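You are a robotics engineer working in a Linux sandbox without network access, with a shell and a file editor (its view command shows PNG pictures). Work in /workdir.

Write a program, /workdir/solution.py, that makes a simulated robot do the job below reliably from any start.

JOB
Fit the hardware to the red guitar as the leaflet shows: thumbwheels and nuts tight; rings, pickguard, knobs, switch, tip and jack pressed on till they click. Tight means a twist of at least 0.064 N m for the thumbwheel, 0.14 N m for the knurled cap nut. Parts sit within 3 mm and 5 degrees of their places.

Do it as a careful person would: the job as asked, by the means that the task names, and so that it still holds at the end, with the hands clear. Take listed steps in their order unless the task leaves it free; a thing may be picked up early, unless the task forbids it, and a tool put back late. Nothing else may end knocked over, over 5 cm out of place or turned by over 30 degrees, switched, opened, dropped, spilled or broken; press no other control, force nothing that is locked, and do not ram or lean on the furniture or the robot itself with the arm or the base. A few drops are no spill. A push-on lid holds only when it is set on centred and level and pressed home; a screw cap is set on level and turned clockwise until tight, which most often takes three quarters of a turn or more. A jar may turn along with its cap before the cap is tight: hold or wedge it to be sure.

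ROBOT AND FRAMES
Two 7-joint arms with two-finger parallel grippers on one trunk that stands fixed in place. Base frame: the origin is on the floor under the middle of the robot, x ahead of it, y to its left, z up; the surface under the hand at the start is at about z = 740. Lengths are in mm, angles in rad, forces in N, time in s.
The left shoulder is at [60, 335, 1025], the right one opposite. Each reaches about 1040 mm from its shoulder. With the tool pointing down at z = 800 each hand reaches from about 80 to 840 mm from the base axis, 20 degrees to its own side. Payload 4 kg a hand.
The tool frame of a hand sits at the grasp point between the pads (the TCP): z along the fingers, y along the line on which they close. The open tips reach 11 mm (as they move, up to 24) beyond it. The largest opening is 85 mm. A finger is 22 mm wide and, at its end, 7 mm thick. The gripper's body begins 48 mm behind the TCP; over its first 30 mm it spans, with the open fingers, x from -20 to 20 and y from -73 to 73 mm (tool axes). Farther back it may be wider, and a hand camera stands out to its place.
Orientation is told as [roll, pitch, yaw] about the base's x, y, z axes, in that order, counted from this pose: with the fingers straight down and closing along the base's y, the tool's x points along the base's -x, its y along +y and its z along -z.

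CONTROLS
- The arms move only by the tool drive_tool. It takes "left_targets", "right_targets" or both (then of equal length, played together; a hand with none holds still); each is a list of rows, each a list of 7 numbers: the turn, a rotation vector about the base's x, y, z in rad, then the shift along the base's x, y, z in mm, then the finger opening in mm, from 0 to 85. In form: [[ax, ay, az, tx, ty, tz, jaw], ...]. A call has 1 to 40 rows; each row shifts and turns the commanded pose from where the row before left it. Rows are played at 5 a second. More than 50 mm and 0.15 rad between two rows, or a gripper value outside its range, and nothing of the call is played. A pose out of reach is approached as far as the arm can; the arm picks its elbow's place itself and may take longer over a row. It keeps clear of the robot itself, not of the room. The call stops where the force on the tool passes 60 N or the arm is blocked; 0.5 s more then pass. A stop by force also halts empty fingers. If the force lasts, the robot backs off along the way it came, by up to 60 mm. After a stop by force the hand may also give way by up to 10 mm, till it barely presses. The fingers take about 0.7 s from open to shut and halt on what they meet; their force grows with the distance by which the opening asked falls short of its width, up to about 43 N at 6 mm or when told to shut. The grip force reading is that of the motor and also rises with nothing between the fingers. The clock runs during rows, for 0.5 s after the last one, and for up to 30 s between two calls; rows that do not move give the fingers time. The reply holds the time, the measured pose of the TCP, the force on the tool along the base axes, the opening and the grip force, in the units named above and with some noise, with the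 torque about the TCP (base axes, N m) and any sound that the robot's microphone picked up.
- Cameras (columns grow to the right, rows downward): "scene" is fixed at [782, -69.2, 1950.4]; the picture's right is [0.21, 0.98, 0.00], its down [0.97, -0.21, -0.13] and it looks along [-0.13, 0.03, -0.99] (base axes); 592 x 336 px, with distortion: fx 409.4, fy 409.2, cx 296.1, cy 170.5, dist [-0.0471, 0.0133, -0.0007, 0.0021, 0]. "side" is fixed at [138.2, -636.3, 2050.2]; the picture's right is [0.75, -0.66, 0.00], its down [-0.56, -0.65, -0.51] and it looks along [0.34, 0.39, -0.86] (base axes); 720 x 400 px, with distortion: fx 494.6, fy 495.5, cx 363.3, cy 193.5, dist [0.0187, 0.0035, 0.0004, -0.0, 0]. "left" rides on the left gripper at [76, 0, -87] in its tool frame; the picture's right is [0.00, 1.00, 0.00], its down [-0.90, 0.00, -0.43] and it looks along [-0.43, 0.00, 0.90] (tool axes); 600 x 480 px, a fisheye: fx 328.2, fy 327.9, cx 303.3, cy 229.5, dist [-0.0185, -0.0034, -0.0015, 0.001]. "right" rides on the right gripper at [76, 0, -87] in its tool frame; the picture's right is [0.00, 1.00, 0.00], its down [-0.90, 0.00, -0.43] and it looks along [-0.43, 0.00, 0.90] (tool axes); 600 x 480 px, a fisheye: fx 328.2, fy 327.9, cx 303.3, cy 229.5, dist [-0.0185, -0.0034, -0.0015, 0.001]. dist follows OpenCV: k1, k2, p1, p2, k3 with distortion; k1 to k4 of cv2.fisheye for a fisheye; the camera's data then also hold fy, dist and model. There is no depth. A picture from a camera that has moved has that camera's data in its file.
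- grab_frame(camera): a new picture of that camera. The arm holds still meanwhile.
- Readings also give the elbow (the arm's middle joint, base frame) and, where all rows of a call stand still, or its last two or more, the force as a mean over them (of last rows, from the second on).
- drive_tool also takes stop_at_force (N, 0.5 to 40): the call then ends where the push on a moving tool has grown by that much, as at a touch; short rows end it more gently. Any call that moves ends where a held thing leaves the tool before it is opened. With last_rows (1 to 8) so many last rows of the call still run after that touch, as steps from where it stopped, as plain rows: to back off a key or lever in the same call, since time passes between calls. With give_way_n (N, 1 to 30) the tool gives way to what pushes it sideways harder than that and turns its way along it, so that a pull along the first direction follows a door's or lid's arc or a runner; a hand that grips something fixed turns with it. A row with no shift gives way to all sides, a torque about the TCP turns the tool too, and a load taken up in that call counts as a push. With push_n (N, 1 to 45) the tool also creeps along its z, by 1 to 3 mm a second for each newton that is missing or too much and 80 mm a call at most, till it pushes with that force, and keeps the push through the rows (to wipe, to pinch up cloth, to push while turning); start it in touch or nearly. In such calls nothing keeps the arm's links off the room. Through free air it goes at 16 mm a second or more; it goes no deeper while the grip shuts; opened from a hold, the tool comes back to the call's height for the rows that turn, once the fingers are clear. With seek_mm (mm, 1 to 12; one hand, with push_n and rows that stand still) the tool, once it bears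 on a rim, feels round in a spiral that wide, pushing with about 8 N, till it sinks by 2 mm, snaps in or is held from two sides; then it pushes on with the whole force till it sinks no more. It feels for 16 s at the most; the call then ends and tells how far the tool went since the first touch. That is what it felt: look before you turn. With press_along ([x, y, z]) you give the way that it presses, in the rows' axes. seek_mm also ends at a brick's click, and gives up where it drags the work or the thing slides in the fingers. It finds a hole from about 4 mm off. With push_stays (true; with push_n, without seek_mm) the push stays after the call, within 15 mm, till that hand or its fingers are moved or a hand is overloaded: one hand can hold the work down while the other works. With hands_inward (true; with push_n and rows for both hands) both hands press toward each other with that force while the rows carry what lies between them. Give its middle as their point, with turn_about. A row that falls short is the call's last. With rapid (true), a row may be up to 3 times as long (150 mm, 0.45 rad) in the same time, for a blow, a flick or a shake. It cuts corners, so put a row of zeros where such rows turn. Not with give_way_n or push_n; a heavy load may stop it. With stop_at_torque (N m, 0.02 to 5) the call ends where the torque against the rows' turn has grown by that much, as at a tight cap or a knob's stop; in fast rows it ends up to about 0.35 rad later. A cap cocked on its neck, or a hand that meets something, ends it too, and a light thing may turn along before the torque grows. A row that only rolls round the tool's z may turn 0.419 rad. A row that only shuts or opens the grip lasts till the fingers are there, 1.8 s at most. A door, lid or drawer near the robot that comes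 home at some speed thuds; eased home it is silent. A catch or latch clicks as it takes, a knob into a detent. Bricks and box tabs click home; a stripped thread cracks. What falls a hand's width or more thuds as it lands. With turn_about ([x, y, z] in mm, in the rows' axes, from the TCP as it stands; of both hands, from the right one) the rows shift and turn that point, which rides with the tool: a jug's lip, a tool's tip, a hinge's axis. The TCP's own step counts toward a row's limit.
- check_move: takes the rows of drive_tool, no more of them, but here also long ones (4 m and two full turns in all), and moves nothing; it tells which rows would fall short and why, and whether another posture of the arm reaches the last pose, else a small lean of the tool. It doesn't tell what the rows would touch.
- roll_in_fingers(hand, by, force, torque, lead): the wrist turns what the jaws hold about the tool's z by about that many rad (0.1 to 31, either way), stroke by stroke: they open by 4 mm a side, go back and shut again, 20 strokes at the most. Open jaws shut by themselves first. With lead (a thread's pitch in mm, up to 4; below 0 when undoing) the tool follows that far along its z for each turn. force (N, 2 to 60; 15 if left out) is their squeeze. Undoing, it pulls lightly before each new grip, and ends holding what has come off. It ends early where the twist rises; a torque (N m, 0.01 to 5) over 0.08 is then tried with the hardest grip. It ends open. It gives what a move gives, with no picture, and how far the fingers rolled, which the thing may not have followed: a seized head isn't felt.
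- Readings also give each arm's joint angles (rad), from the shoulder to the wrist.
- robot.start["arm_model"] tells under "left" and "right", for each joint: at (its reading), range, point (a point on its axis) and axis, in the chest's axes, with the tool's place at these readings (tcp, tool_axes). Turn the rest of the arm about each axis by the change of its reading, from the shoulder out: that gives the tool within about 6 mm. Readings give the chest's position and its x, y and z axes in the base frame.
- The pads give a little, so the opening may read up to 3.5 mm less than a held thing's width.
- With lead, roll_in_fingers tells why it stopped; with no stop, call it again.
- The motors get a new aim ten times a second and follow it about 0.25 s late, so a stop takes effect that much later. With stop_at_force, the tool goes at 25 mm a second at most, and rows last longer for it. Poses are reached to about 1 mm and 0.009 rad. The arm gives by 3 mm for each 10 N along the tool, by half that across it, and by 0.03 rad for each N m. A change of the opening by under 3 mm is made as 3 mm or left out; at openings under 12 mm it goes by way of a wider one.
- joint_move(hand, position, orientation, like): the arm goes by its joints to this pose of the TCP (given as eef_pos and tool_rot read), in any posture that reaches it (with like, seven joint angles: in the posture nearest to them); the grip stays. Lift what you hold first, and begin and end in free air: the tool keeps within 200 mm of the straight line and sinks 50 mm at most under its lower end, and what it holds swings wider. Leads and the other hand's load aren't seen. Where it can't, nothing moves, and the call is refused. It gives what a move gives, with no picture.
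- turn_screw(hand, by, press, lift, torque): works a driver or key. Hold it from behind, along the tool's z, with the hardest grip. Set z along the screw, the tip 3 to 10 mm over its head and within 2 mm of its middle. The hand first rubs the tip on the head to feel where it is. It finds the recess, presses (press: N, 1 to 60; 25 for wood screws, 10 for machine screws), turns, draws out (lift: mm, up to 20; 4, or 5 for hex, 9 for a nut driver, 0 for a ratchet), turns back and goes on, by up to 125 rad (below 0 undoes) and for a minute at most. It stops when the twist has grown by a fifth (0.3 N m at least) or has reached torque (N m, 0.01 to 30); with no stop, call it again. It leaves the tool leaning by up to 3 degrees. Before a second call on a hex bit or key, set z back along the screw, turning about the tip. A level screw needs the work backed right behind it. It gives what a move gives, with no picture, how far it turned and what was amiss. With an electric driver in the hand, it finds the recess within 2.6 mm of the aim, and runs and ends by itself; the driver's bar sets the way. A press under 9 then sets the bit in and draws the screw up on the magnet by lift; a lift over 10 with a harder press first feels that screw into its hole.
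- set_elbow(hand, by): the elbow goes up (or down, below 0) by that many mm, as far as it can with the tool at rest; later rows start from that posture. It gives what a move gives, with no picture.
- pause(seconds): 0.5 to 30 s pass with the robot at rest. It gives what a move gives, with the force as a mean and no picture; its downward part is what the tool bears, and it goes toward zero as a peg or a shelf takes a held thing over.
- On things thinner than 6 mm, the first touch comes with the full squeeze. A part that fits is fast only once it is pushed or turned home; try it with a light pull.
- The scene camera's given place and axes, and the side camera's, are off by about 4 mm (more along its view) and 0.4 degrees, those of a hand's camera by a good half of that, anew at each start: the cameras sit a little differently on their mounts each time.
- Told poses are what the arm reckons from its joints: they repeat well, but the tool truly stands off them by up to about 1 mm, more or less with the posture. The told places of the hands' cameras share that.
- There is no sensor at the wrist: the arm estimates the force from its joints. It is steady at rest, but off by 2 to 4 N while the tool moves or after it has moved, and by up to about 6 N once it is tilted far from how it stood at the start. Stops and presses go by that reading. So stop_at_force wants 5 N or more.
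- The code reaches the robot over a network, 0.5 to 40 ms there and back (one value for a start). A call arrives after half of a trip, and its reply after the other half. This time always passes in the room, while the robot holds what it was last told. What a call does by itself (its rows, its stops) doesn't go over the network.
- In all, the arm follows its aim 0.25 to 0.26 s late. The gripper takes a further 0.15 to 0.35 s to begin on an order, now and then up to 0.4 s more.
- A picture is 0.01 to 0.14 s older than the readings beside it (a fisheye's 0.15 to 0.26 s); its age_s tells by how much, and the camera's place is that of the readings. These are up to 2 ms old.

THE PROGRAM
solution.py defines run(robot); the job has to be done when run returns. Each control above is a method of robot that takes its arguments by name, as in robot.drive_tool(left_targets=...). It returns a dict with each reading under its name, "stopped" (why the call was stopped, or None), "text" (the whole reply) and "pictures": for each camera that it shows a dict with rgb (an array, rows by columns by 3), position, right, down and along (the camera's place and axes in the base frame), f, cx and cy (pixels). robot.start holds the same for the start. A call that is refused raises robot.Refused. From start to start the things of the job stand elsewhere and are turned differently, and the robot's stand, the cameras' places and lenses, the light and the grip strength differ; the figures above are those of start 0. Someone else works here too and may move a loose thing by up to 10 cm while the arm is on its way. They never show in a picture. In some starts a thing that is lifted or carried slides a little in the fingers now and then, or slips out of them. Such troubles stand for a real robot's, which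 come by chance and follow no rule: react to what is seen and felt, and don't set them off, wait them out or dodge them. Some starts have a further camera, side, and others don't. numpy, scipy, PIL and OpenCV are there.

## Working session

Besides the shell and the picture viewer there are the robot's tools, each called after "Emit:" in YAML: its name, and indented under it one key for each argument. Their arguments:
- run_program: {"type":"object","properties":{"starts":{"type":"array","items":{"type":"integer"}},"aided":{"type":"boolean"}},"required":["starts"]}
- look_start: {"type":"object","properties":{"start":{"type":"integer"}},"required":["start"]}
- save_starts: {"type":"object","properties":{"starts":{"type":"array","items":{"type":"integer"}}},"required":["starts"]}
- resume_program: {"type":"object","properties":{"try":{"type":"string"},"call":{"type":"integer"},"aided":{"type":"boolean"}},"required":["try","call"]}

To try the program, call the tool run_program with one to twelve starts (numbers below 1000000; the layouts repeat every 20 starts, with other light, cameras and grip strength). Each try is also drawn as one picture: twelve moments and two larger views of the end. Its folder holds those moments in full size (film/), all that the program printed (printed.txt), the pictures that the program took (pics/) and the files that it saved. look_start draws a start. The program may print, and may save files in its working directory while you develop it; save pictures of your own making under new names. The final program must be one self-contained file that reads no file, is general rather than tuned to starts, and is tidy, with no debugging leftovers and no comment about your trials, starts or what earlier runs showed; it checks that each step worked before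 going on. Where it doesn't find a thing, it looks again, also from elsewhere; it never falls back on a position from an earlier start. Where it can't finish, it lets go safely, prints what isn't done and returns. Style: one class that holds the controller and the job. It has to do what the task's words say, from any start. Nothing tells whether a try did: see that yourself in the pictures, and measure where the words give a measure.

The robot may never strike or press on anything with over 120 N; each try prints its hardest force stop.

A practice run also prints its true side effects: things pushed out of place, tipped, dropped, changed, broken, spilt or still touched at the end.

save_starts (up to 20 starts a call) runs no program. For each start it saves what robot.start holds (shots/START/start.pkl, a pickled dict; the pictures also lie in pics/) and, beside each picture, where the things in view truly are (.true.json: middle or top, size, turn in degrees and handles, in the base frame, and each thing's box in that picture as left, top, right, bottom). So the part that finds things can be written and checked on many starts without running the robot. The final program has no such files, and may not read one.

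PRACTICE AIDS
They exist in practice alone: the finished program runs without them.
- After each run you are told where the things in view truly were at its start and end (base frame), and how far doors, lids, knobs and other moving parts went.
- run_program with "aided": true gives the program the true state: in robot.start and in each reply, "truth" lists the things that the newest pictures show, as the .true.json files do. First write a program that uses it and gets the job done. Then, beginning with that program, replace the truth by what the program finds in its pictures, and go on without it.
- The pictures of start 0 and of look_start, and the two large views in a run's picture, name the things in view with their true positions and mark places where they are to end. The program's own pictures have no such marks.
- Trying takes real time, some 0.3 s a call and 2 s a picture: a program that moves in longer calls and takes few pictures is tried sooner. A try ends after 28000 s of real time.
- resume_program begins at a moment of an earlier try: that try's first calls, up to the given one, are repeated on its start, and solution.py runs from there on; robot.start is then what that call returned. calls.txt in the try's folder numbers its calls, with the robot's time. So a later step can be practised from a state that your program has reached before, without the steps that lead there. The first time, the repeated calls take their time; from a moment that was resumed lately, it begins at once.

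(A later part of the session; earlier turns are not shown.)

```bash
cd /workdir && cat src/ca_tint.py src/cb_find.py
```

```text
# Colours, as the logarithms of red over green, of blue over green and of green, counted from the table's.
# Each tint is a chain of colours, from shade to glare, with the tolerance around it.

TINTS = {
    "table": ([(0.0, 0.0, -1.1), (0.0, 0.0, 0.22), (0.07, 0.04, 0.36)], (0.04, 0.04, 0.1)),
    "wood": ([(0.4, -0.14, -0.9), (0.37, -0.1, -0.15), (0.33, -0.05, 0.05), (0.3, -0.02, 0.1)], (0.032, 0.05, 0.1)),
    "red": ([(1.2, 0.14, -1.7), (1.45, 0.14, -1.3), (0.9, 0.14, -0.7), (0.55, 0.14, -0.22), (0.42, 0.14, 0.0)],
            (0.06, 0.06, 0.2)),
    "gold": ([(0.55, -0.9, -0.9), (0.38, -0.6, -0.3), (0.2, -0.55, -0.4), (0.33, -0.55, 0.15), (0.22, -0.2, 0.3),
              (0.2, 0.12, 0.4)], (0.08, 0.15, 0.2)),
    "black": ([(0.3, 0.0, -1.6), (0.15, 0.05, -1.4), (0.22, 0.11, -0.9), (0.21, 0.13, -0.45)], (0.08, 0.08, 0.2)),
    "steel": ([(0.21, 0.11, -0.5), (0.21, 0.12, 0.45)], (0.07, 0.07, 0.15)),
    "cream": ([(0.27, -0.09, -0.25), (0.25, -0.05, 0.15), (0.21, 0.12, 0.45), (0.21, 0.1, 0.1)], (0.05, 0.07, 0.12)),
    "mirror": ([(0.05, 0.0, -0.7), (0.22, 0.08, -0.6), (0.21, 0.12, 0.45)], (0.1, 0.1, 0.2)),
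    "bore": ([(0.3, 0.0, -1.6), (0.22, 0.1, -0.5), (0.5, -0.8, -1.2), (0.35, -0.5, -0.5)], (0.1, 0.15, 0.2)),
    "orange": ([(0.75, -0.9, -0.9), (0.58, -0.85, -0.25), (0.54, -0.55, 0.05), (0.3, -0.3, 0.15)], (0.08, 0.17, 0.2)),
}
GLARE = (0.21, 0.12, 0.42)
KNOWN = 1  # the place in the table of tints that speaks neither for nor against any paint
PAINTS = list(TINTS) + ["thing", "raised"]
TINT_LOW, TINT_STEP, TINT_STEPS = np.array([-0.5, -1.4, -2.2]), np.array([0.0125, 0.02, 0.1]), (170, 100, 32)


def tint_table():
    """For every colour, how well it suits each paint; "thing" is whatever isn't table, board or guitar."""
    colours = TINT_LOW + TINT_STEP * (np.indices(TINT_STEPS).reshape(3, -1).T + 0.5)
    suits = []
    for chain, tolerance in TINTS.values():
        points, chain = colours / tolerance, np.divide(chain, tolerance)
        off = np.inf
        for start, way in zip(chain, np.diff(chain, axis=0)):
            along = np.clip((points - start) @ way / (way @ way), 0, 1)
            off = np.minimum(off, np.sum((points - start - along[:, None] * way) ** 2, 1))
        suits.append(np.exp(-0.5 * off))
    suits = np.array(suits).T
    ground = suits[:, :3] / (suits[:, :3].sum(1) + 0.4 * suits[:, 3:].max(1) + 0.03)[:, None]
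    thing = 1 - ground.sum(1, keepdims=True)
    table = np.c_[ground, thing * np.sqrt(suits[:, 3:]), thing, thing[:, 0] + ground[:, 2]]
    table[KNOWN] = 0.4
    return np.round(255 * table).astype(np.uint8).T.reshape(len(PAINTS), -1)


TINT_TABLE = tint_table()


def read_tints(view):
    """Gives each pixel of a view its place in the table of tints."""
    red, green, blue = np.moveaxis(np.log(view.image + 12), -1, 0)
    colours = np.dstack([red - green, blue - green, green])
    table = (view.clear > 0) & (colours[..., 0] < -0.1) & (colours[..., 1] < 0.02) & (green > 4.3)
    colours -= np.median(colours[table], 0) if table.sum() > 1500 else (-0.2, -0.14, 5.25)
    colours[view.image.min(2) > 232] = GLARE
    steps = np.clip((colours - TINT_LOW) / TINT_STEP, 0, np.subtract(TINT_STEPS, 1)).astype(int)
    view.tints = np.ravel_multi_index(np.moveaxis(steps, -1, 0), TINT_STEPS).astype(np.float32)
    view.tints[view.clear == 0] = 0


def tints_at(view, points):
    """The places in the table of tints of what a view shows at some points; nought where it shows nothing."""
    return sample(view.tints, project(view, points), False).astype(int)


def suit(paint, tints):
    return TINT_TABLE[PAINTS.index(paint)][tints] / np.float32(255)


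# Finding things. A site holds views with all that is known struck out, cells with the heights of the firm
# ground and of the tops of all things, and the shapes and poses of the others that may hide a part.

FAINT = 0.035  # a reading less sure than this is of nothing


def middle_of(thing):
    return carry(thing.pose, SHAPES[thing.name].middle)


def turned_over(name, pose):
    middle = SHAPES[name].middle
    return pose @ frame(middle, turn((PI, 0, 0))) @ frame(-middle)


def grid(low, high, step):
    """Cells over a stretch of the table, their rows along x."""
    x, y = np.meshgrid(np.arange(low[0], high[0], step), np.arange(low[1], high[1], step), indexing="ij")
    return SimpleNamespace(low=np.array(low[:2], float), step=step, places=np.dstack([x, y]), shape=x.shape)


def fill(image, cells, outline, value):
    corners = np.round((np.asarray(outline)[:, 1::-1] - cells.low[::-1]) / cells.step * 16).astype(np.int32)
    cv2.fillPoly(image, [corners], float(value), shift=4)
    return image


def look_up(image, cells, points):
    return sample(image, (points[..., 1::-1] - cells.low[::-1]) / cells.step, False)


def chart(views, cells, z, paints, reach=1.3, ground=None):
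    """For each paint, how well the views agree that the cells show it at a height, where no ground hides them."""
    points = np.dstack([cells.places, np.broadcast_to(z, cells.shape)]).reshape(-1, 3)
    sums, weights = np.zeros((len(paints), len(points))), np.zeros(len(points))
    for view in views:
        to = points - view.pose[:3, 3]
        near = np.flatnonzero(to[:, 0] ** 2 + to[:, 1] ** 2 < (reach * to[:, 2]) ** 2)
        for rise in () if ground is None else (12, 24, 34):
            passed = points[near] + rise * to[near] / to[near, 2:]
            near = near[passed[:, 2] > look_up(ground, cells, passed)]
        tints = tints_at(view, points[near])
        weight = (tints > 0) * (200 / np.linalg.norm(to[near], axis=1)) ** 2
        weights[near] += weight
        for total, paint in zip(sums, paints):
            total[near] += weight * np.log(0.1 + 0.9 * suit(paint, tints))
    agreed = (np.exp(sums / np.maximum(weights, 1e-9)) - 0.1) / 0.9
    return np.where(weights > 0, agreed, np.nan).astype(np.float32).reshape(-1, *cells.shape)


def correlate(image, kernel):
    return cv2.filter2D(np.nan_to_num(image), -1, kernel.astype(np.float32), borderType=cv2.BORDER_CONSTANT)


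def find_guitar(views, shape):
    """The guitar's pose, from its red outline and its cavities, and the share of its edges that were found."""
    cells = grid((200, -600), (1100, 600), 4)
    red, = chart(views, cells, TABLE + BODY, ["red"], 2.0)
    around = grid((-260, -260), (261, 261), 4)
    guesses = []
    for yaw in np.arange(0, 2 * PI, PI / 40):
        axes = turn((0, 0, yaw))[:2, :2].T
        body = fill(np.zeros(around.shape), around, GUITAR_OUTLINE @ axes, 1)
        kernel = 2 * body - cv2.dilate(body, np.ones((13, 13)))
        for outline in CAVITIES.values():
            fill(kernel, around, outline @ axes, -1)
        scores = correlate(red - 0.4, kernel)
        guesses.append((scores.max(), level(*cells.places.reshape(-1, 2)[scores.argmax()], TABLE + BODY, yaw)))
    guess = max(guesses, key=lambda g: g[0])[1]
    views = best_views(views, guess[:3, 3], 3, False)
    return max((fit(shape, guess @ level(x, y, 0), views, (0.002, 0.002, 0.06, 8, 8, 0.5), (12, 8, 5, 3, 2, 2))
                for x, y in ((0, 0), (5, 5), (5, -5), (-5, 5), (-5, -5))), key=lambda result: result[1])


def best_views(views, point, count, inside=True):
    """The nearest views that show a point."""
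    showing = [v for v in views if not inside or tints_at(v, np.reshape(point, (1, 3)))[0] > 0]
    return sorted(showing, key=lambda v: length(v.pose[:3, 3] - point))[:count]


def blobs(mask, least):
    count, labels, stats, _ = cv2.connectedComponentsWithStats(mask.astype(np.uint8), connectivity=4)
    return [labels == i for i in range(1, count) if stats[i, cv2.CC_STAT_AREA] >= least]


def round_patch(size):
    return cv2.getStructuringElement(cv2.MORPH_ELLIPSE if size > 4 else cv2.MORPH_RECT, (size, size))


def opened(mask, size):
    return cv2.morphologyEx(mask.astype(np.uint8), cv2.MORPH_OPEN, round_patch(size)) > 0


def find_boards(views, cells):
    """The outlines of the wooden boards that the parts are laid out on."""
    wood, = chart(views, cells, TABLE + BOARD, ["wood"])
    outlines = []
    for blob in blobs(opened(wood > 0.5, 3), 12000 / cells.step ** 2):
        middle, size, angle = cv2.minAreaRect(cells.places[blob].astype(np.float32))
        outlines.append(cv2.boxPoints((middle, np.add(size, 2 * cells.step), angle)).astype(float))
    return outlines


def from_above(shape, pose, step):
    """Points all over what a part shows from above, and the numbers of their paints."""
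    middle, solids = carry(pose, shape.middle), shape.solids + shape.marks
    places = grid(middle - shape.radius, middle + shape.radius, step).places.reshape(-1, 2)
    eye, rays = middle + 4000 * UP, unit(np.c_[places - middle[:2], np.full(len(places), -4000)])
    depth, which = cast(solids, carry(inverse(pose), eye), rays @ pose[:3, :3])
    met = which >= 0
    return eye + rays[met] * depth[met, None], np.array([PAINTS.index(solid.paint) for solid in solids])[which[met]]


def pattern(name, lean):
    """What a part that lies at some tilt shows from above."""
    shape = SHAPES[name]
    rest = frame(axes=turn((0, lean, 0)))
    rest[:3, 3] = -np.r_[carry(rest, shape.middle)[:2], carry(rest, shape.skin)[:, 2].min()]
    step = 1.5 if shape.radius < 30 else 3.0
    points, paints = from_above(shape, rest, step)
    repeats = KINDS[name].repeats if lean in (0, PI) else 2 * PI
    yaws = np.linspace(0, repeats, max(1, round(repeats * max(shape.radius, 25) / 7)), endpoint=False)
    return SimpleNamespace(name=name, rest=rest, places=points[:, :2], paints=paints, yaws=yaws,
                           area=len(paints) * step ** 2, layer=int(points[:, 2].mean() > 13))


PATTERNS = [pattern(name, lean) for name in SHAPES for lean in KINDS[name].lies]


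def guesses(blob, names, evidence, cells, ground, beyond):
    """The poses of parts that best explain a blob in the charts, the best first.

    Their middles lie within the blob or, where it may show just a piece of a part, up to some way beyond."""
    area = blob.sum() * cells.step ** 2
    hull = fill(np.zeros(cells.shape, np.uint8), cells, convex_hull(cells, blob), 1)
    middles = np.argwhere(cv2.dilate(hull, round_patch(2 * round(beyond / cells.step) + 1)))
    stride = int(np.sqrt(len(middles) / (2000 if beyond else 500))) + 1
    middles = middles[~np.any(middles % stride, 1)]
    found = []
    for shown in PATTERNS:
        if shown.name in names and (beyond or 0.12 * area < shown.area < 1.8 * area):
            turned = (shown.places @ (1, 1j) / cells.step) * np.exp(1j * shown.yaws)[:, None]
            offsets = (np.round(turned.real) + shown.paints * cells.shape[0]) * cells.shape[1] + np.round(turned.imag)
            scores = np.array([evidence[shown.layer].take(
                (middles @ (cells.shape[1], 1))[:, None] + offset, mode="clip").mean(1) for offset in offsets.astype(int)])
            for half in np.array_split(np.arange(len(scores)), 2 if shown.yaws[-1] > PI else 1):
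                yaw, middle = np.unravel_index(scores[half].argmax(), scores[half].shape)
                cell = tuple(middles[middle])
                found.append(SimpleNamespace(
                    name=shown.name, gain=scores[half].max() * shown.area,
                    pose=level(*cells.places[cell], ground[cell], shown.yaws[half[yaw]]) @ shown.rest))
    return sorted(found, key=lambda guess: -guess.gain)


def likeness(shape, pose, views, others=()):
    """How well pictures show a model's paints within its outline, and something else around it."""
    inner, outer = [], []
    for view in views:
        pixels = project(view, carry(pose, shape.skin))
        low, high = pixels.min(0) - 7, pixels.max(0) + 7
        stride = max(1.0, np.sqrt(np.prod(high - low) / 2500))
        pixels = grid(low, high, stride).places
        tints = sample(view.tints, pixels, False).astype(int)
        rays, eye = rays_of(view, pixels.reshape(-1, 2)), view.pose[:3, 3]
        solids = shape.solids + shape.marks
        depth, which = cast(solids, carry(inverse(pose), eye), rays @ pose[:3, :3])
        for other, at in others:
            met = cast(other.solids, carry(inverse(at), eye), rays @ at[:3, :3])[0]
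            tints[(met < depth).reshape(tints.shape)] = 0
        which = which.reshape(tints.shape)
        apart = stride * cv2.distanceTransform((which < 0).astype(np.uint8), cv2.DIST_L2, 3)
        outer.append(1 - suit("thing", tints[(apart > 2) & (apart < 5 + stride) & (tints > 0)]))
        for number, solid in enumerate(solids):
            inner.append(suit(solid.paint, tints[(which == number) & (tints > 0)]))
    inner, outer = np.concatenate(inner), np.concatenate(outer)
    return (inner.mean(), outer.mean()) if min(len(inner), len(outer)) > 20 else (0.0, 0.0)


def convex_hull(cells, mask):
    return cv2.convexHull(cells.places[mask].astype(np.float32))[:, 0]


def find_ground(views, cells, guitar):
    """The heights of the table and its boards (-inf beside it) and of the big things that are no part of the job."""
    table, raised, red = chart(views, cells, TABLE + 2, ["table", "raised", "red"], 1.7)
    ground = fill(np.full(cells.shape, -np.inf, np.float32), cells, convex_hull(cells, opened(table > 0.5, 7)), TABLE)
    for outline in find_boards(views, cells):
        fill(ground, cells, outline, TABLE + BOARD)
    body = fill(np.zeros(cells.shape), cells, carry(guitar, np.pad(GUITAR_OUTLINE, ((0, 0), (0, 1)))), 1)
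    raised = (raised > 0.5) & (ground == TABLE) & (cv2.dilate(body, np.ones((13, 13))) == 0)
    raised = cv2.medianBlur(raised.astype(np.uint8), 5)
    clutter, free = np.zeros(cells.shape, np.float32), ground > 0
    for blob in blobs(opened(raised, round(80 / cells.step)), 1):
        blob = blob.astype(np.uint8)
        for _ in range(round(30 / cells.step)):
            blob = cv2.dilate(blob, None) & raised
        if np.nanmean(red[blob > 0]) < 0.05:
            rise = np.minimum(6 + 1.2 * cells.step * cv2.distanceTransform(blob, cv2.DIST_L2, 3), 45) * blob
            free &= ~opened(blob, round(30 / cells.step))
        else:
            rise = leaflet_rise(cells, convex_hull(cells, blob > 0), guitar[:2, 3])
            free &= rise == 0
        clutter = np.maximum(clutter, (TABLE + rise) * (rise > 0))
    return ground, clutter, free


def leaflet_rise(cells, footprint, guitar):
    """How high the leaflet stands: it leans back from the edge that faces the guitar."""
    corners = cv2.approxPolyDP(footprint, 8, True)[:, 0]
    sides = list(zip(corners, np.roll(corners, -1, 0)))
    start, end = min(sides, key=lambda side: length((side[0] + side[1]) / 2 - guitar) - length(side[1] - side[0]))
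    way = unit(end - start)
    back = way[::-1] * (1, -1) * np.sign(way[::-1] * (1, -1) @ (start - guitar))
    along, behind = (cells.places - start) @ way, (cells.places - start) @ back
    reach = ((footprint - start) @ way)[(footprint - start) @ back < 60]
    return np.clip(2.2 * (behind + 4), 0, 285) * ((along > reach.min() - 4) & (along < reach.max() + 4) & (behind < 290))


def rests(shape, pose, site):
    """The poses near a given one in which a part may rest on other things, or on the ground just beside them."""
    middle = carry(pose, shape.middle)
    skin = carry(pose, shape.skin) - middle
    leans = np.clip(14 / shape.radius, 0.3, 0.8) * np.linspace(-1, 1, 21)
    turns = Rotation.from_rotvec([(x, y, 0) for x in leans for y in leans]).as_matrix()
    points, found = skin @ turns.transpose(0, 2, 1) + middle * (1, 1, 0), {}
    for floor in (site.tops, cv2.erode(site.ground, round_patch(7))):
        heights = (look_up(floor, site.cells, points) - points[..., 2]).max(1).astype(np.float32).reshape(21, 21)
        heights += 0.3 * np.hypot(*np.meshgrid(leans, leans))
        lowest = np.pad((heights == cv2.erode(heights, np.ones((7, 7))))[1:-1, 1:-1], 1).ravel()
        for i in sorted(np.flatnonzero(lowest), key=heights.take)[:2] + [len(turns) // 2]:
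            found[i, round(heights.take(i))] = frame((*middle[:2], heights.take(i)), turns[i]) @ frame(-middle) @ pose
    return list(found.values())


def edge_shares(shape, pose, views, others):
    """The share of a model's edges that the views show, and that of its marks in the view that shows them best."""
    found, worth, marks = 0.0, 1e-6, []
    for view in views:
        edges = seek_edges(shape, pose, view, 2, others)
        hit, mark = edges.found * np.exp(-0.5 * edges.offset ** 2), edges.mark
        found, worth = found + hit[~mark] @ edges.worth[~mark], worth + edges.worth[~mark].sum()
        facing = unit(view.pose[:3, 3] - edges.points) @ pose[:3, :3] * shape.edges[edges.index, 6:9]
        mark &= facing.sum(1) > 0.4
        if mark.sum() > 6:
            marks.append(hit[mark].mean())
    return found / worth, max(marks, default=None)


def bore_odds(name, pose, views):
    """What it says for a round part's pose that views of its underside do or don't show the dark bore."""
    contrasts = []
    bore = next((mark for mark in SHAPES[name].marks if mark.paint == "bore" and mark.low < 0), None)
    for view in views if bore and not KINDS[name].repeats else ():
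        if unit(view.pose[:3, 3] - pose[:3, 3]) @ pose[:3, 2] < -0.3:
            rim = np.pad(bore.outline, ((0, 0), (0, 1)))
            pixels = project(view, carry(pose, np.vstack([0.35 * rim, 1.55 * rim])))
            if sample(view.clear, pixels, False).all():
                light = sample(view.image, pixels + grid((-2, -2), (2.1, 2.1), 1).places.reshape(-1, 1, 2)).sum(2) + 20
                inner, outer = np.split(light, 2, axis=1)
                contrasts.append(np.log(np.sort(outer, axis=1)[:, 1] / inner.mean(1)).max())
    return np.interp(max(contrasts), (0.06, 0.16), (0.5, 2.5)) if contrasts else 1.0


def close_to(shape, pose, things):
    """Those of some shapes with their poses that are close enough to a part to hide it."""
    middle = carry(pose, shape.middle)
    return [(other, at) for other, at in things
            if length(carry(at, other.middle) - middle) < other.radius + shape.radius + 30]


def examine(name, pose, site):
    """A part fitted to a site's views from a guessed pose, with how sure that is."""
    shape = SHAPES[name]
    views, others = best_views(site.views, carry(pose, shape.middle), 4), close_to(shape, pose, site.others)
    if not views:
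        return SimpleNamespace(name=name, pose=pose, sure=0.0, terms=())
    pose, _ = fit(shape, pose, views, (0.05, 0.05, 0.2, 6, 6, 1.5), (7, 5, 3, 2, 2), others)
    share, marks = edge_shares(shape, pose, views, others)
    inside, around = likeness(shape, pose, views, others)
    skin = carry(pose, shape.skin)
    nearby = skin + np.array([(4, 4, 0), (4, -4, 0), (-4, 4, 0), (-4, -4, 0)])[:, None]
    sunk = np.percentile(look_up(site.ground, site.cells, nearby).min(0) - skin[:, 2], 92)
    afloat = (skin[:, 2] - look_up(site.tops, site.cells, nearby).max(0)).min()
    gap = max(sunk * max(sunk / 4, 1), afloat, 0)
    usual = np.interp(tilt_of(pose), (0.1, 0.5, 1.6, 2.6), (1, 0.85, 0.8, 0.6))
    marked = 1 if marks is None else 0.75 + 0.9 * marks
    sure = share * inside * around * usual * marked / (1 + (gap / 5) ** 2)
    return SimpleNamespace(name=name, pose=pose, sure=float(sure), terms=(share, inside, around, marks or -1, gap))


def surest_first(readings):
    return sorted(readings, key=lambda reading: -reading.sure)


def polished(readings, site):
    """Some weak readings, the surest first, with what examining the surest of them from poses nearby brings."""
    def is_new(reading):
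        return all(farthest(carry(reading.pose, 20 * np.eye(3)), carry(pose, 20 * np.eye(3))) > 3 for pose in tried)

    readings, tried = surest_first(readings), []
    while len(tried) < 4 and readings[0].sure < 0.3 and (best := next(filter(is_new, readings), None)):
        tried.append(best.pose)
        middle, ways = middle_of(best), (*np.eye(3), *-np.eye(3))
        changes = [frame(middle + 5 * way) for way in ways] + [frame(middle, turn(0.3 * way)) for way in ways]
        readings = surest_first(readings + [examine(best.name, change @ frame(-middle) @ best.pose, site)
                                            for change in changes])
    return readings


def variants(reading, site):
    """Other poses that a part may have which was read in some pose: the other way round, or at rest near it."""
    pose, middle, turns = reading.pose, middle_of(reading), []
    if tilt_of(pose) > 0.7 or KINDS[reading.name].repeats > PI:
        turns.append(PI * UP)
    if PI in KINDS[reading.name].lies and abs(pose[2, 2]) > 0.7:
        turns.append(PI * pose[:3, 0])
    return [frame(middle, turn(by)) @ frame(-middle) @ pose for by in turns] + rests(SHAPES[reading.name], pose, site)


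def every_way(name, middle, site):
    """Poses in which a part may lie at a place, turned in all manner of ways."""
    place = (*middle[:2], look_up(site.ground, site.cells, middle[None])[0])
    return [level(*place, yaw) @ shown.rest for shown in PATTERNS if shown.name == name
            for yaw in all_round(min(len(shown.yaws), 8))]


def settled(name, pose):
    """A fitted pose made exact where the part evidently lies on a flat top."""
    shape, tilt = SHAPES[name], tilt_of(pose)
    lean = min(KINDS[name].lies, key=lambda lean: abs(lean - tilt))
    if abs(lean - tilt) * shape.radius < 2.5:
        middle = carry(pose, shape.middle)
        pose = frame(middle, turn(unit(np.cross(UP, pose[:3, 2])) * (lean - tilt))) @ frame(-middle) @ pose
    gap = min((carry(pose, shape.skin)[:, 2].min() - TABLE - z for z in (0, BOARD, BODY)), key=abs)
    return shifted(pose, -gap * UP) if abs(gap) < 2.5 else pose


def explained(view, things, name):
    """A view that says nothing where it shows some known things, unless a named part's colour lies over them."""
    view, seen = SimpleNamespace(**vars(view)), view.tints.astype(int)
    view.tints = view.tints.copy()
    paint = max(SHAPES[name].solids, key=lambda solid: solid.radius).paint if name else "table"
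    for shape, pose in things:
        if unit(carry(view.into, carry(pose, shape.middle)))[2] > 0.3:
            outline = cv2.convexHull(np.round(project(view, carry(pose, shape.skin))).astype(np.int32))
            mask = cv2.polylines(cv2.fillConvexPoly(np.zeros_like(view.clear), outline, 1), [outline], True, 1, 5)
            inside = np.flatnonzero(mask * seen)
            tints = seen.take(inside)
            own = np.max([suit(solid.paint, tints) for solid in shape.solids + shape.marks], 0)
            view.tints.put(inside[suit(paint, tints) < own + 0.3], KNOWN)
    return view


def shadow(cells, name, pose, margin=0):
    """The cells that a part covers."""
    mask = fill(np.zeros(cells.shape, np.uint8), cells,
                cv2.convexHull(carry(pose, SHAPES[name].skin)[:, :2].astype(np.float32))[:, 0], 1)
    size = 2 * round(margin / cells.step) + 1
    return cv2.dilate(mask, np.ones((size, size))) > 0


def find_parts(names, free, site, lost=False):
    """Explains what lies on the free cells as parts: for each thing, its likeliest readings, the surest first.

    A lost part may be faint or partly hidden."""
    least, beyond = (FAINT, 0.7 * SHAPES[min(names)].radius) if lost else (0.12, 0)
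    cells, thing = site.cells, PAINTS.index("thing")
    base = np.minimum(cv2.blur(cv2.dilate(site.tops, np.ones((5, 5))), (5, 5)), site.tops + BOARD)
    charts = [np.nan_to_num(chart(site.views, cells, base + rise, PAINTS, ground=site.ground)) for rise in (6, 16)]
    evidence = [0.6 * (c[thing] * free) + 0.6 * (c * free) - 0.5 for c in charts]
    taken = (np.maximum(charts[0][thing], charts[1][thing]) > 0.5) & free
    waiting, things = blobs(opened(taken, 2), 100 / cells.step ** 2), []
    while waiting:
        blob = waiting.pop()
        tries = guesses(blob, names, evidence, cells, base, beyond)
        tries = [guess for guess in tries[:16] if guess.gain > max(0.55 * tries[0].gain, 25)]
        readings = surest_first(examine(guess.name, pose, site)
                                for guess in tries for pose in rests(SHAPES[guess.name], guess.pose, site))
        if readings and readings[0].sure > least:
            things.append(polished(readings, site) if lost else readings)
            covered = shadow(cells, things[-1][0].name, things[-1][0].pose, 2)
            for layer in evidence:
                layer[:, covered] = -0.3
            if (blob & covered).any():
                waiting += blobs(opened(blob & ~covered, 4), 130 / cells.step ** 2)
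    return things
```

```bash
cd /workdir && cat src/a_geom.py src/b_see.py; cat dbg.py; cat dev.py
```

```text
"""Fits the hardware to the red guitar, step by step as its leaflet shows.

Lengths are in mm and angles in rad; poses are 4 x 4 matrices in the base frame.
Every thing is a small model of prisms whose edges are fitted to the hand cameras' pictures.
"""
from contextlib import suppress
from functools import lru_cache
from types import SimpleNamespace

import cv2
import numpy as np
from scipy.spatial.transform import Rotation

PI = np.pi
UP = np.array([0.0, 0.0, 1.0])
POINTING_DOWN = np.diag([-1.0, 1.0, -1.0])
SIDE = {"left": 1, "right": -1}


# Poses

def turn(vector):
    return cv2.Rodrigues(np.asarray(vector, float))[0]


def turn_of(matrix):
    return Rotation.from_matrix(matrix[:3, :3]).as_rotvec()


def frame(place=(0, 0, 0), axes=None):
    pose = np.eye(4)
    pose[:3, 3] = place
    if axes is not None:
        pose[:3, :3] = axes
    return pose


def level(x, y, z, yaw=0.0):
    return frame((x, y, z), turn((0, 0, yaw)))


def inverse(pose):
    return frame(-pose[:3, :3].T @ pose[:3, 3], pose[:3, :3].T)


def carry(pose, points):
    return np.asarray(points, float) @ pose[:3, :3].T + pose[:3, 3]


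def shifted(pose, by):
    return frame(pose[:3, 3] + by, pose[:3, :3])


def length(vector):
    return float(np.linalg.norm(vector))


def farthest(points, others):
    return float(np.linalg.norm(points - others, axis=1).max())


def unit(vectors):
    return vectors / np.maximum(np.linalg.norm(vectors, axis=-1, keepdims=True), 1e-9)


def wrap(angle):
    return (angle + PI) % (2 * PI) - PI


def yaw_of(pose):
    return np.arctan2(pose[1, 0] - pose[0, 1], pose[0, 0] + pose[1, 1])


def tilt_of(pose):
    return float(np.arccos(np.clip(pose[2, 2], -1, 1)))


def tool(place, yaw=0.0, pitch=0.0):
    """A hand's pose with a level closing line; a positive pitch points the fingers away from its camera."""
    return frame(place, turn((0, 0, yaw)) @ turn((0, -pitch, 0)) @ POINTING_DOWN)


def least_turn(start, end):
    """The smallest turn, as a vector, that takes one direction to another."""
    axis = np.cross(start, end)
    return unit(axis) * np.arctan2(length(axis), np.dot(start, end))


# Models

def circle(diameter, x=0.0, y=0.0, corners=24):
    angles = np.arange(corners) * 2 * PI / corners
    return np.c_[x + diameter / 2 * np.cos(angles), y + diameter / 2 * np.sin(angles)]


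def rounded(corners, radii):
    """A convex outline, counterclockwise, with its corners rounded."""
    corners = np.array(corners, float)
    points = []
    for i, radius in enumerate(np.broadcast_to(radii, len(corners))):
        before, after = unit(corners[i] - corners[i - 1]), unit(corners[(i + 1) % len(corners)] - corners[i])
        bend = np.arccos(before @ after)
        centre = corners[i] + unit(after - before) * radius / np.cos(bend / 2)
        steps = 1 if radius == 0 else 3 if radius < 4 else 6
        angles = np.arctan2(-before[0], before[1]) + np.linspace(0, bend, steps)
        points += list(centre + radius * np.c_[np.cos(angles), np.sin(angles)])
    return np.array(points)


def oblong(wide, long, x=0.0, y=0.0, radii=0.0):
    return rounded(np.array([(1, -1), (1, 1), (-1, 1), (-1, -1)]) * (wide / 2, long / 2) + (x, y), radii)


def prism(outline, low, high, paint=None, bevel=(0, 0), hole=None, at=None):
    """A convex solid along z, its low and high edges rounded by bevel, perhaps with a hole through it."""
    at = np.eye(4) if at is None else at
    way = unit(np.roll(outline, -1, 0) - outline)
    sides = np.c_[way[:, 1], -way[:, 0], np.zeros(len(way))]
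    normals = np.vstack([sides, UP, -UP]) @ at[:3, :3].T
    offsets = np.r_[np.sum(sides[:, :2] * outline, 1), high, -low] + normals @ at[:3, 3]
    corners = carry(at, np.vstack([np.c_[outline, np.full(len(outline), z)] for z in (low, high)]))
    middle = (corners.min(0) + corners.max(0)) / 2
    return SimpleNamespace(
        outline=outline, low=low, high=high, paint=paint, bevel=bevel, at=at, sides=sides, normals=normals,
        offsets=offsets, corners=corners, middle=middle, radius=np.linalg.norm(corners - middle, axis=1).max(),
        hole=None if hole is None else prism(hole, low - 1, high + 1, at=at))


def along_outline(outline, spacing):
    """Evenly spread points on an outline, with the number of the side that each lies on."""
    sides = np.roll(outline, -1, 0) - outline
    ends = np.r_[0, np.cumsum(np.linalg.norm(sides, axis=1))]
    count = max(10, round(ends[-1] / spacing))
    way = (np.arange(count) + 0.5) * ends[-1] / count
    side = np.searchsorted(ends, way) - 1
    return outline[side] + sides[side] * ((way - ends[side]) / np.diff(ends)[side])[:, None], side


def edge_points(solid, spacing, outward=1):
    """Rows of place, direction, the two faces' normals, sharpness and bevel for points on a prism's edges."""
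    rows = []
    sides = solid.sides * outward
    points, side = along_outline(solid.outline, spacing)
    for z, face, bevel in zip((solid.low, solid.high), (-UP, UP), solid.bevel):
        rows += [np.r_[p, z, -sides[i, 1], sides[i, 0], 0, sides[i], face, bevel < 2, bevel]
                 for p, i in zip(points, side)]
    low, high = solid.low + solid.bevel[0], solid.high - solid.bevel[1]
    count = round((high - low) / spacing)
    for z in low + (np.arange(count) + 0.5) * (high - low) / max(count, 1):
        rows += [np.r_[p, z, UP, sides[i], sides[i - 1], sides[i] @ sides[i - 1] < 0.3, 0]
                 for i, p in enumerate(solid.outline)]
    return moved_edges(np.array(rows), solid.at)


def moved_edges(rows, pose):
    directions = (rows[:, 3:12].reshape(-1, 3) @ pose[:3, :3].T).reshape(-1, 9)
    return np.c_[carry(pose, rows[:, :3]), directions, rows[:, 12:]]


def model(solids, marks=(), spacing=2.0):
    """Solids and flat marks (outline, height, facing, paint) with points on all their edges."""
    rows = [edge_points(s, spacing) for s in solids] + [edge_points(s.hole, spacing, -1) for s in solids if s.hole]
    skin = np.vstack([s.corners for s in solids] + [edge_points(s, 2 * spacing)[:, :3] for s in solids])
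    for outline, z, facing, _ in marks:
        points, side = along_outline(outline, spacing)
        way = unit(np.roll(outline, -1, 0) - outline)
        rows.append(np.array([np.r_[p, z, way[i], 0, facing * UP, facing * UP, 1, 0]
                              for p, i in zip(points, side)]))
    return bounded(solids, [prism(o, z - 0.1, z + 0.1, paint) for o, z, _, paint in marks if paint],
                   np.vstack(rows), skin)


def bounded(solids, marks, edges, skin):
    middle = (edges[:, :3].min(0) + edges[:, :3].max(0)) / 2
    return SimpleNamespace(solids=solids, marks=marks, edges=edges, skin=skin, middle=middle,
                           radius=np.linalg.norm(skin - middle, axis=1).max())


def joined(placed):
    """One model made of several, each given with its pose."""
    def moved(solid, pose):
        return prism(solid.outline, solid.low, solid.high, solid.paint, solid.bevel,
                     solid.hole and solid.hole.outline, pose @ solid.at)

    return bounded([moved(s, pose) for shape, pose in placed for s in shape.solids], [],
                   np.vstack([moved_edges(shape.edges, pose) for shape, pose in placed]),
                   np.vstack([carry(pose, shape.skin) for shape, pose in placed]))


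def above(shape, z):
    """A model without the edges that are sunk below a height."""
    return bounded(shape.solids, shape.marks, shape.edges[shape.edges[:, 2] > z], shape.skin)


def span(solid, eye, rays):
    """How far along each ray it enters and leaves a convex solid."""
    rate = rays @ solid.normals.T
    far = (solid.offsets - solid.normals @ eye) / np.where(np.abs(rate) < 1e-9, 1e-9, rate)
    return np.where(rate < -1e-9, far, -np.inf).max(1), np.where(rate < -1e-9, np.inf, far).min(1)


def cast(solids, eye, rays):
    """For rays from an eye, the distance to the first solid met and that solid's number (-1 for none)."""
    depth, which = np.full(len(rays), np.inf), np.full(len(rays), -1)
    for number, solid in enumerate(solids):
        to = solid.middle - eye
        near = np.flatnonzero(to @ to - (rays @ to) ** 2 < solid.radius ** 2)
        if len(near):
            enter, leave = span(solid, eye, rays[near])
            if solid.hole:
                first, last = span(solid.hole, eye, rays[near])
                enter = np.where((first <= enter) & (last > enter), last, enter)
            hit = (enter < leave - 0.05) & (enter > 0) & (enter < depth[near])
            depth[near[hit]], which[near[hit]] = enter[hit], number
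    return depth, which


# Pictures

def project(view, points):
    x, y, z = carry(view.into, points).T
    k = view.dist
    if view.fisheye:
        off = np.hypot(x, y)
        angle = np.arctan2(off, z)
        scale = angle * np.polyval([k[3], k[2], k[1], k[0], 1], angle ** 2) / np.maximum(off, 1e-9)
        flat = np.c_[x * scale, y * scale]
    else:
        x, y = x / np.maximum(z, 1), y / np.maximum(z, 1)
        off = np.minimum(x * x + y * y, 1.5)
        scale = np.polyval([k[4], k[1], k[0], 1], off)
        flat = np.c_[x * scale + 2 * k[2] * x * y + k[3] * (off + 2 * x * x),
                     y * scale + 2 * k[3] * x * y + k[2] * (off + 2 * y * y)]
    return flat * view.focal + view.centre


def rays_of(view, pixels):
    """Directions in the base frame of a hand camera's pixels."""
    flat = (np.asarray(pixels, float) - view.centre) / view.focal
    off = np.maximum(np.linalg.norm(flat, axis=1), 1e-9)
    angle, k = off, view.dist
    for _ in range(5):
        angle = off / np.polyval([k[3], k[2], k[1], k[0], 1], angle ** 2)
    return np.c_[flat * (np.sin(angle) / off)[:, None], np.cos(angle)] @ view.pose[:3, :3].T


def on_height(view, pixels, z):
    rays, eye = rays_of(view, pixels), view.pose[:3, 3]
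    return eye + rays * ((z - eye[2]) / np.minimum(rays[:, 2], -1e-3))[:, None]


def sample(image, pixels, smooth=True):
    """An image's values at an array of pixels; nought outside it."""
    flat = np.clip(pixels, -1e4, 1e4).astype(np.float32).reshape(-1, 2)
    padded = np.vstack([flat, np.zeros((-len(flat) % 256 or 256, 2), np.float32)]).reshape(-1, 256, 2)
    values = cv2.remap(image, padded, None, cv2.INTER_LINEAR if smooth else cv2.INTER_NEAREST)
    return values.reshape(-1, *image.shape[2:])[:len(flat)].reshape(*pixels.shape[:-1], *image.shape[2:])


def make_view(picture, correction=None):
    pose = frame(picture["position"], Rotation.from_matrix(
        np.array([picture["right"], picture["down"], picture["along"]]).T).as_matrix())
    view = SimpleNamespace(
        told=pose, image=cv2.GaussianBlur(picture["rgb"].astype(np.float32), (0, 0), 0.6),
        fisheye=picture.get("model") == "fisheye", dist=np.r_[picture.get("dist", ()), np.zeros(5)],
        focal=np.array([picture["f"], picture.get("fy", picture["f"])]),
        centre=np.array([picture["cx"], picture["cy"]]), clear=np.ones(picture["rgb"].shape[:2], np.uint8))
    place_view(view, pose if correction is None else pose @ correction)
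    return view


def place_view(view, pose):
    view.pose, view.into = pose, inverse(pose)


def visible_edges(shape, pose, view, others=()):
    """The numbers and places of a model's edge points that a view can show, and which lie on a contour."""
    eye = carry(inverse(pose), view.pose[:3, 3])
    rows = shape.edges
    to_eye = eye - rows[:, :3]
    first, second = np.sum(rows[:, 6:9] * to_eye, 1), np.sum(rows[:, 9:12] * to_eye, 1)
    contour = (first > 0) != (second > 0)
    index = np.flatnonzero(contour | ((first > 0) & (rows[:, 12] > 0)))
    far = np.linalg.norm(to_eye[index], axis=1)
    rays = -to_eye[index] / far[:, None]
    free = cast(shape.solids, eye, rays)[0] > far - 0.7
    for other, at in others:
        into = inverse(at) @ pose
        free &= cast(other.solids, carry(into, eye), rays @ into[:3, :3].T)[0] > far - 0.7
    index = index[free]
    rows, contour = rows[index], contour[index]
    shares = np.where(contour[:, None], np.abs(np.c_[second[index], first[index]]), 1)
    bulge = unit(shares[:, :1] * rows[:, 6:9] + shares[:, 1:] * rows[:, 9:12]) - rows[:, 6:9] - rows[:, 9:12]
    return index, carry(pose, rows[:, :3] + rows[:, 13:] * bulge), contour


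def seek_edges(shape, pose, view, reach, others=()):
    """Looks across each visible model edge, up to reach pixels, for the picture's edge."""
    index, points, contour = visible_edges(shape, pose, view, others)
    pixels = project(view, points)
    moves = np.stack([project(view, points + 0.1 * axis) - pixels for axis in np.eye(3)], -1) / 0.1
    way = np.einsum("nij,nj->ni", moves, shape.edges[index, 3:6] @ pose[:3, :3].T)
    across = unit(way)[:, ::-1] * (1, -1)
    outward = np.einsum("nij,nj->ni", moves, (shape.edges[index, 6:9] + shape.edges[index, 9:12]) @ pose[:3, :3].T)
    across *= np.where(np.sum(across * outward, 1) < 0, 1, -1)[:, None]
    steps = np.arange(-reach - 1.5, reach + 1.6, 0.5)
    lines = pixels[:, None] + across[:, None] * steps[:, None]
    keep = sample(view.clear, pixels, False) > 0
    colours = sample(view.image, lines[keep])
    change = np.linalg.norm(colours[:, 4:] - colours[:, :-4], axis=2)
    clear = sample(view.clear, lines[keep], False)
    before, here, after = change[:, :-2], change[:, 1:-1], change[:, 2:]
    peak = (here >= before) & (here > after) & (here > 7) & (clear[:, 3:-3] > 0)
    merit = peak * here / (here + 25)
    outside = np.maximum.accumulate(peak * np.clip(here / 20 - 0.5, 0, 1), axis=1)
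    merit[:, 1:] *= 1 - 0.6 * outside[:, :-1] * contour[keep, None]
    merit *= np.exp(-0.7 * (steps[3:-3] / reach) ** 2)
    rows, best = np.arange(len(merit)), merit.argmax(1)
    before, here, after = before[rows, best], here[rows, best], after[rows, best]
    offset = steps[3:-3][best] + 0.25 * np.clip((before - after) / np.minimum(before - 2 * here + after, -1e-6), -1, 1)
    mark = np.all(shape.edges[index, 6:9] == shape.edges[index, 9:12], 1)
    trust = np.where(mark & (reach > 3) & bool(shape.marks), 0.05, 1)
    return SimpleNamespace(
        index=index[keep], contour=contour[keep], points=points[keep], pixels=pixels[keep], across=across[keep],
        slope=np.einsum("ni,nij->nj", across[keep], moves[keep]), offset=offset,
        found=peak[rows, best] * here ** 2 / (here ** 2 + 22 ** 2),
        mark=mark[keep], worth=(np.where(contour | (shape.edges[index, 13] == 0), 1, 0.25) * trust)[keep])


def fit(shape, pose, views, spread, reaches=(6, 4, 3, 2, 2), others=(), expected=None):
    """Moves a model till its edges lie on the pictures' edges.

    spread says how far the pose may lie from the expected one: three turns and three shifts along the
    base's axes, or their 6 x 6 covariance. Returns the pose and the share of the edges that were found."""
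    expected = pose if expected is None else expected
    spread = np.asarray(spread, float)
    firmness = np.linalg.inv(spread) if spread.ndim == 2 else np.diag(spread ** -2.0)
    share = 0.0
    for reach in reaches:
        sought = [seek_edges(shape, pose, view, reach, others) for view in views]
        points, slope, offset, found, worth = (np.concatenate([getattr(edges, name) for edges in sought])
                                               for name in ("points", "slope", "offset", "found", "worth"))
        if len(points) < 8:
            return pose, 0.0
        middle = carry(pose, shape.middle)
        rate = np.c_[np.cross(points - middle, slope), slope]
        astray = np.r_[turn_of(pose @ inverse(expected)), middle - carry(expected, shape.middle)]
        step = np.zeros(6)
        for width in (reach, reach / 2, reach / 3, reach / 3):
            trust = 0.5 * found * worth / (1 + ((offset - rate @ step) / width) ** 2) ** 2
            step = np.linalg.solve(rate.T @ (rate * trust[:, None]) + firmness,
                                   rate.T @ (trust * offset) - firmness @ astray)
        pose = frame(middle + step[3:], turn(step[:3])) @ frame(-middle) @ pose
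        share = float(np.average(found * np.exp(-0.5 * ((offset - rate @ step) / 0.8) ** 2), weights=worth))
    return pose, share


# ---- development wrapper (not part of the final program) ----
import pickle, time, os, json, traceback
cv2.setNumThreads(1)
CAP, DROP = 3600, 0.0
class Proxy:
    def __init__(s, robot): s.r = robot; s.start = robot.start; s.Refused = robot.Refused; s.n = 0
    def __getattr__(s, k):
        def f(**a):
            try: r = getattr(s.r, k)(**a)
            except s.Refused as e: LOG('REFUSED', k, str(e)[:200]); raise
            s.n += 1
            if (r.get('clock') or 0) > CAP: raise SystemExit
            if k == 'grab_frame' and r.get('truth'): JOB.__class__.truth = r['truth']
            if k == 'joint_move': LOG('   joint_move', np.array(r[JOB.hand + '_joint angles']))
            if r.get('heard'): LOG('   heard', r['heard'])
            if r.get('stopped') and 'as much as was asked' not in r['stopped']: LOG('   stopped', r['stopped'][:200])
            if k == 'roll_in_fingers': LOG('   rolled', r.get('fingers rolled'), r.get('strokes'), 'by', round(a['by'], 1), (inverse(JOB.guitar) @ frame(r[JOB.hand + '_eef_pos']))[:3, 3], r[JOB.hand + '_contact_force'])
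            ex = {q: v for q, v in r.items() if not q.startswith(('left', 'right', 'chest', 'stopped', 'fingers r', 'strokes')) and q not in ('text', 'pictures', 'truth', 'clock', 'heard', 'taken') and v is not None}
            if ex: LOG('   extra', str(ex)[:260])
            return r
        return f
def fmt(x):
    if isinstance(x, (float, np.floating)): return '%.2f' % x
    if isinstance(x, np.ndarray): return '[' + ' '.join('%.1f' % v for v in x.ravel()) + ']'
    return str(x)
def LOG(*a):
    with open('dbg.txt', 'a') as f: f.write('%d %.0f ' % (JOB.robot.n, JOB.state.get('clock') or 0) + ' '.join(map(fmt, a)) + '\n')
def desc(t): return '%s %s y%.0f t%.0f s%.2f' % (t.name, fmt(carry(t.pose, SHAPES[t.name].middle)), np.degrees(yaw_of(t.pose)), np.degrees(tilt_of(t.pose)), t.sure)
_print = print
def print(*a):
    LOG('PRINT', *a)
    if str(a[0]).startswith(('19 of', 'Not done', 'The hand')): _print(str(a[0])[:110])
class Dbg(GuitarJob):
    views = []; truth = None; dropping = False; dropped = set()
    def look(s):
        v = super().look(); s.views.append(dict(n=s.robot.n, hand=s.hand, pose=v.pose, tool=v.tool, jaw=s.width(), guitar=s.guitar, load=s.load and (s.load.name, s.load.held))); return v
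    def snap(s):
        d = {k: v for k, v in vars(s).items() if k not in ('robot', 'state', 'cells', 'table', 'free', 'clutter')}
        pickle.dump(d, open('state%d.pkl' % s.robot.n, 'wb')); pickle.dump(s.views, open('views.pkl', 'wb'))
    def survey(s):
        if os.path.exists('/workdir/resume.json') and not s.robot.start.get('clock') == 0:
            r = json.load(open('/workdir/resume.json'))
            vars(s).update(pickle.load(open(r['dir'] + '/static.pkl', 'rb'))); vars(s).update(pickle.load(open(r['dir'] + '/state%d.pkl' % r['call'], 'rb'))); s.robot.n = r['call']
            s.skip = len(s.fitted)
        else:
            super().survey(); s.skip = 0
            LOG('guitar', s.guitar[:3, 3], np.degrees(yaw_of(s.guitar)), 'cpu', time.process_time())
            for t in s.loose: LOG('  ', desc(t))
        pickle.dump({k: getattr(s, k) for k in ('cells', 'table', 'free', 'clutter')}, open('static.pkl', 'wb'))
    def install(s, step):
        if s.skip: s.skip -= 1; return
        LOG('== STEP', len(s.fitted) + 1, step.name, 'cpu', time.process_time()); s.snap(); super().install(step)
    def inspect(s, t):
        r = super().inspect(t); LOG(' inspect', desc(t), '->', r and desc(r), r and np.array(r.terms) * 10, r and ['%s t%.0f y%.0f %.2f' % (q.name[:5], np.degrees(tilt_of(q.pose)), np.degrees(yaw_of(q.pose)), q.sure) for q in s.report if q.name != r.name or q.pose[:3, 2] @ r.pose[:3, 2] < .8 or (KINDS[r.name].repeats > 4 and q.pose[:3, 0] @ r.pose[:3, 0] < 0)][:1]); s.report = (); return r
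    def discover(s, views, where, name=None):
        if name is None: return super().discover(views, where)
        LOG(' search', name, len(views)); old = list(s.loose); super().discover(views, where, name)
        LOG('   truth', [(q.get('centre'), q.get('tilt')) for q in (s.truth['things'] if isinstance(s.truth, dict) else s.truth or ()) if name in str(q.get('name'))])
        for t in s.loose:
            if not any(t is o for o in old): LOG('   new', desc(t))
    def take_hold(s, t, p):
        g = t.pose @ p.grasp; LOG(' pick', p.hand, 'pitch', np.degrees(np.arctan2(-g[2, 0], -g[2, 2])), 'cost', p.cost, 'open', p.opening, 'to', p.spot[:3, 3] if hasattr(p, 'spot') else 'seat', 'q3', s.state[p.hand + '_joint angles'][2])
        super().take_hold(t, p); LOG('   width', s.load.width, 'held', s.load.held[:3, 3])
    def sight_load(s, v):
        r = super().sight_load(v); d = inverse(s.load.gripped); LOG('   load slid', *r, (s.load.held - s.load.gripped)[:3, 3], np.degrees(turn_of(s.load.held @ d))); s.views[-1]['load'] = (s.load.name, s.load.held); return r
    def sight_guitar(s, v, o):
        g = s.guitar; r = super().sight_guitar(v, o); r = r and fit(s.guitar_shape(), s.guitar, [v], (1e-4,) * 6, (2,), o)[1]; p = carry(inverse(g), o[0][1][:3, 3]); LOG('   guitar', r, carry(s.guitar, p) - carry(g, p)); s.views[-1]['guitar'] = s.guitar; return r
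    def push(s, f, **o):
        super().push(f, **o); LOG('   push', f, o or '', s.load and (inverse(s.guitar) @ s.pose() @ s.load.held)[:3, 3], s.state[s.hand + '_contact_force'])
    def confirm(s, step, *a):
        try: super().confirm(step, *a)
        finally: LOG('   confirm', *getattr(s, 'report', ()))
    def drag(s, t):
        p = plan_drag(t.name, t.pose, s.scene(t)); LOG(' DRAG', desc(t), p and (p[0], p[1][:3, 3], p[1][:3, 2], p[2])); super().drag(t)
    def set_down(s, p):
        super().set_down(p); LOG('   set down', desc(s.loose[-1]))
    def travel(s, goal):
        if s.load and DROP and len(s.fitted) not in s.dropped:
            s.dropped.add(len(s.fitted)); s.__class__.dice = np.random.default_rng(int(abs(s.aim[0, 3]) * 1000)); s.__class__.dropping = s.dice.random() < DROP
        try: super().travel(goal)
        finally: s.__class__.dropping = False
    def move(s, pose, *a, **k):
        if s.dropping and s.load and length((pose - s.aim)[:2, 3]) > 100:
            P = way_between(s.hand, s.aim, pose, s.twist(), 28); n = int(s.dice.integers(3, 11)); P = [*P, P[-1], P[-1], P[-1]][:n + 2]; w = s.width()
            rows = [[*map(float, turn_of(q @ inverse(p))), *map(float, (q - p)[:3, 3]), 0.0 if i < len(P) - 4 else min(w + 14, 85)] for i, (p, q) in enumerate(zip(P, P[1:]))]
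            s.hear(s.robot.drive_tool(**{s.hand + '_targets': rows})); s.aim = s.pose(); s.jaw = rows[-1][-1]
            LOG(' DROP', s.load.name, s.aim[:3, 3], carry(inverse(s.guitar), s.aim[:3, 3])); s.load, s.last_seen = None, np.r_[s.aim[:2, 3], TABLE + BOARD]
            raise RuntimeError('dropped on purpose')
        r = super().move(pose, *a, **k)
        if k.get('stop_at_force') == 9 and length(s.pose()[:3, 3] - pose[:3, 3]) > 2.5 or 'push_n' in k and k.get('step') == 4: LOG('   short', s.pose()[:3, 3] - pose[:3, 3], s.state[s.hand + '_contact_force'], str(s.state['stopped'])[:60], s.state[s.hand + '_joint angles'])
        return r
def run(robot):
    global JOB
    JOB = Dbg(Proxy(robot))
    try: JOB.run()
    except SystemExit: _print('CAP')
    except Exception: LOG(traceback.format_exc()); _print(traceback.format_exc()[-600:])
    finally: JOB.snap(); LOG('END cpu', time.process_time())
import pickle,glob,os
for f in sorted(glob.glob('/workdir/src/[a-f]*.py')): exec(compile(open(f).read(),f,'exec'))
from mont import mont
def draw(view,shape,pose,im=None,k=3,col=(255,0,255),others=()):
    if im is None: im=cv2.resize(view.image[:,:,::-1],None,fx=k,fy=k,interpolation=cv2.INTER_CUBIC).clip(0,255).astype(np.uint8)
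    idx,pts,_=visible_edges(shape,pose,view,others)
    uv=project(view,pts)
    for u in uv:
        if np.abs(u).max()<2000: cv2.circle(im,tuple(np.round(((u+.5)*k-.5)*16).astype(int)),16 if k>1 else 8,col,-1,cv2.LINE_AA,4)
    return im
def crop(view,shape,pose,n=300,pad=1.25,others=(),dots=True):
    c=carry(pose,shape.middle); u=project(view,c[None])[0]; r=pad*shape.radius*330/length(c-view.pose[:3,3]); k=n/(2*r)
    M=np.array([[k,0,n/2-k*u[0]],[0,k,n/2-k*u[1]]])
    im=cv2.warpAffine(view.image[:,:,::-1],M,(n,n),flags=cv2.INTER_CUBIC).clip(0,255).astype(np.uint8)
    if dots:
        f=seek_edges(shape,pose,view,2,others)
        for p in f.pixels@M[:,:2].T+M[:,2]: cv2.circle(im,tuple(np.round(p*16).astype(int)),16,(255,0,255),-1,cv2.LINE_AA,4)
    return im
def cornermask(v):
    y,x=np.mgrid[:480,:600]; v.clear[np.hypot(x-v.centre[0],y-v.centre[1])>325]=0; v.clear[:3]=0; v.clear[-3:]=0; v.clear[:,:3]=0; v.clear[:,-3:]=0
def viewof(p):
    v=make_view(p); place_view(v,p['pose']); gripper_shade(v,p["tool"],p["jaw"]); read_tints(v); v.tag=p['tag']; v.cam=p['cam']; return v
def survey(s):
    L,T=pickle.load(open('/workdir/v/survey%d.pkl'%s,'rb')); return [viewof(p) for p in L],T
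import json
def runviews(run,start):
    d='/workdir/runs/%s_start%d'%(run,start); L=pickle.load(open(d+'/views.pkl','rb'))
    F=sorted((f[:-4] for f in glob.glob(d+'/pics/*.png') if not os.path.basename(f).startswith('000')),key=lambda f:int(os.path.basename(f).split('_')[0]))
    for v,f in zip(L[::-1],F[::-1]): v['file']=f
    return d,{v['n']:v for v in L}
def loadview(d,m):
    f=m['file']; p=json.load(open(f+'.json')); p['rgb']=cv2.imread(f+'.png')[:,:,::-1]
    v=make_view(p); place_view(v,m['pose']); gripper_shade(v,m['tool'],m['jaw']); read_tints(v); v.tool=m['tool']; v.meta=m; return v
def loadjob(d,call):
    J=GuitarJob(SimpleNamespace(start={})); vars(J).update(pickle.load(open(d+'/static.pkl','rb'))); vars(J).update(pickle.load(open(d+'/state%d.pkl'%call,'rb'))); return J
```

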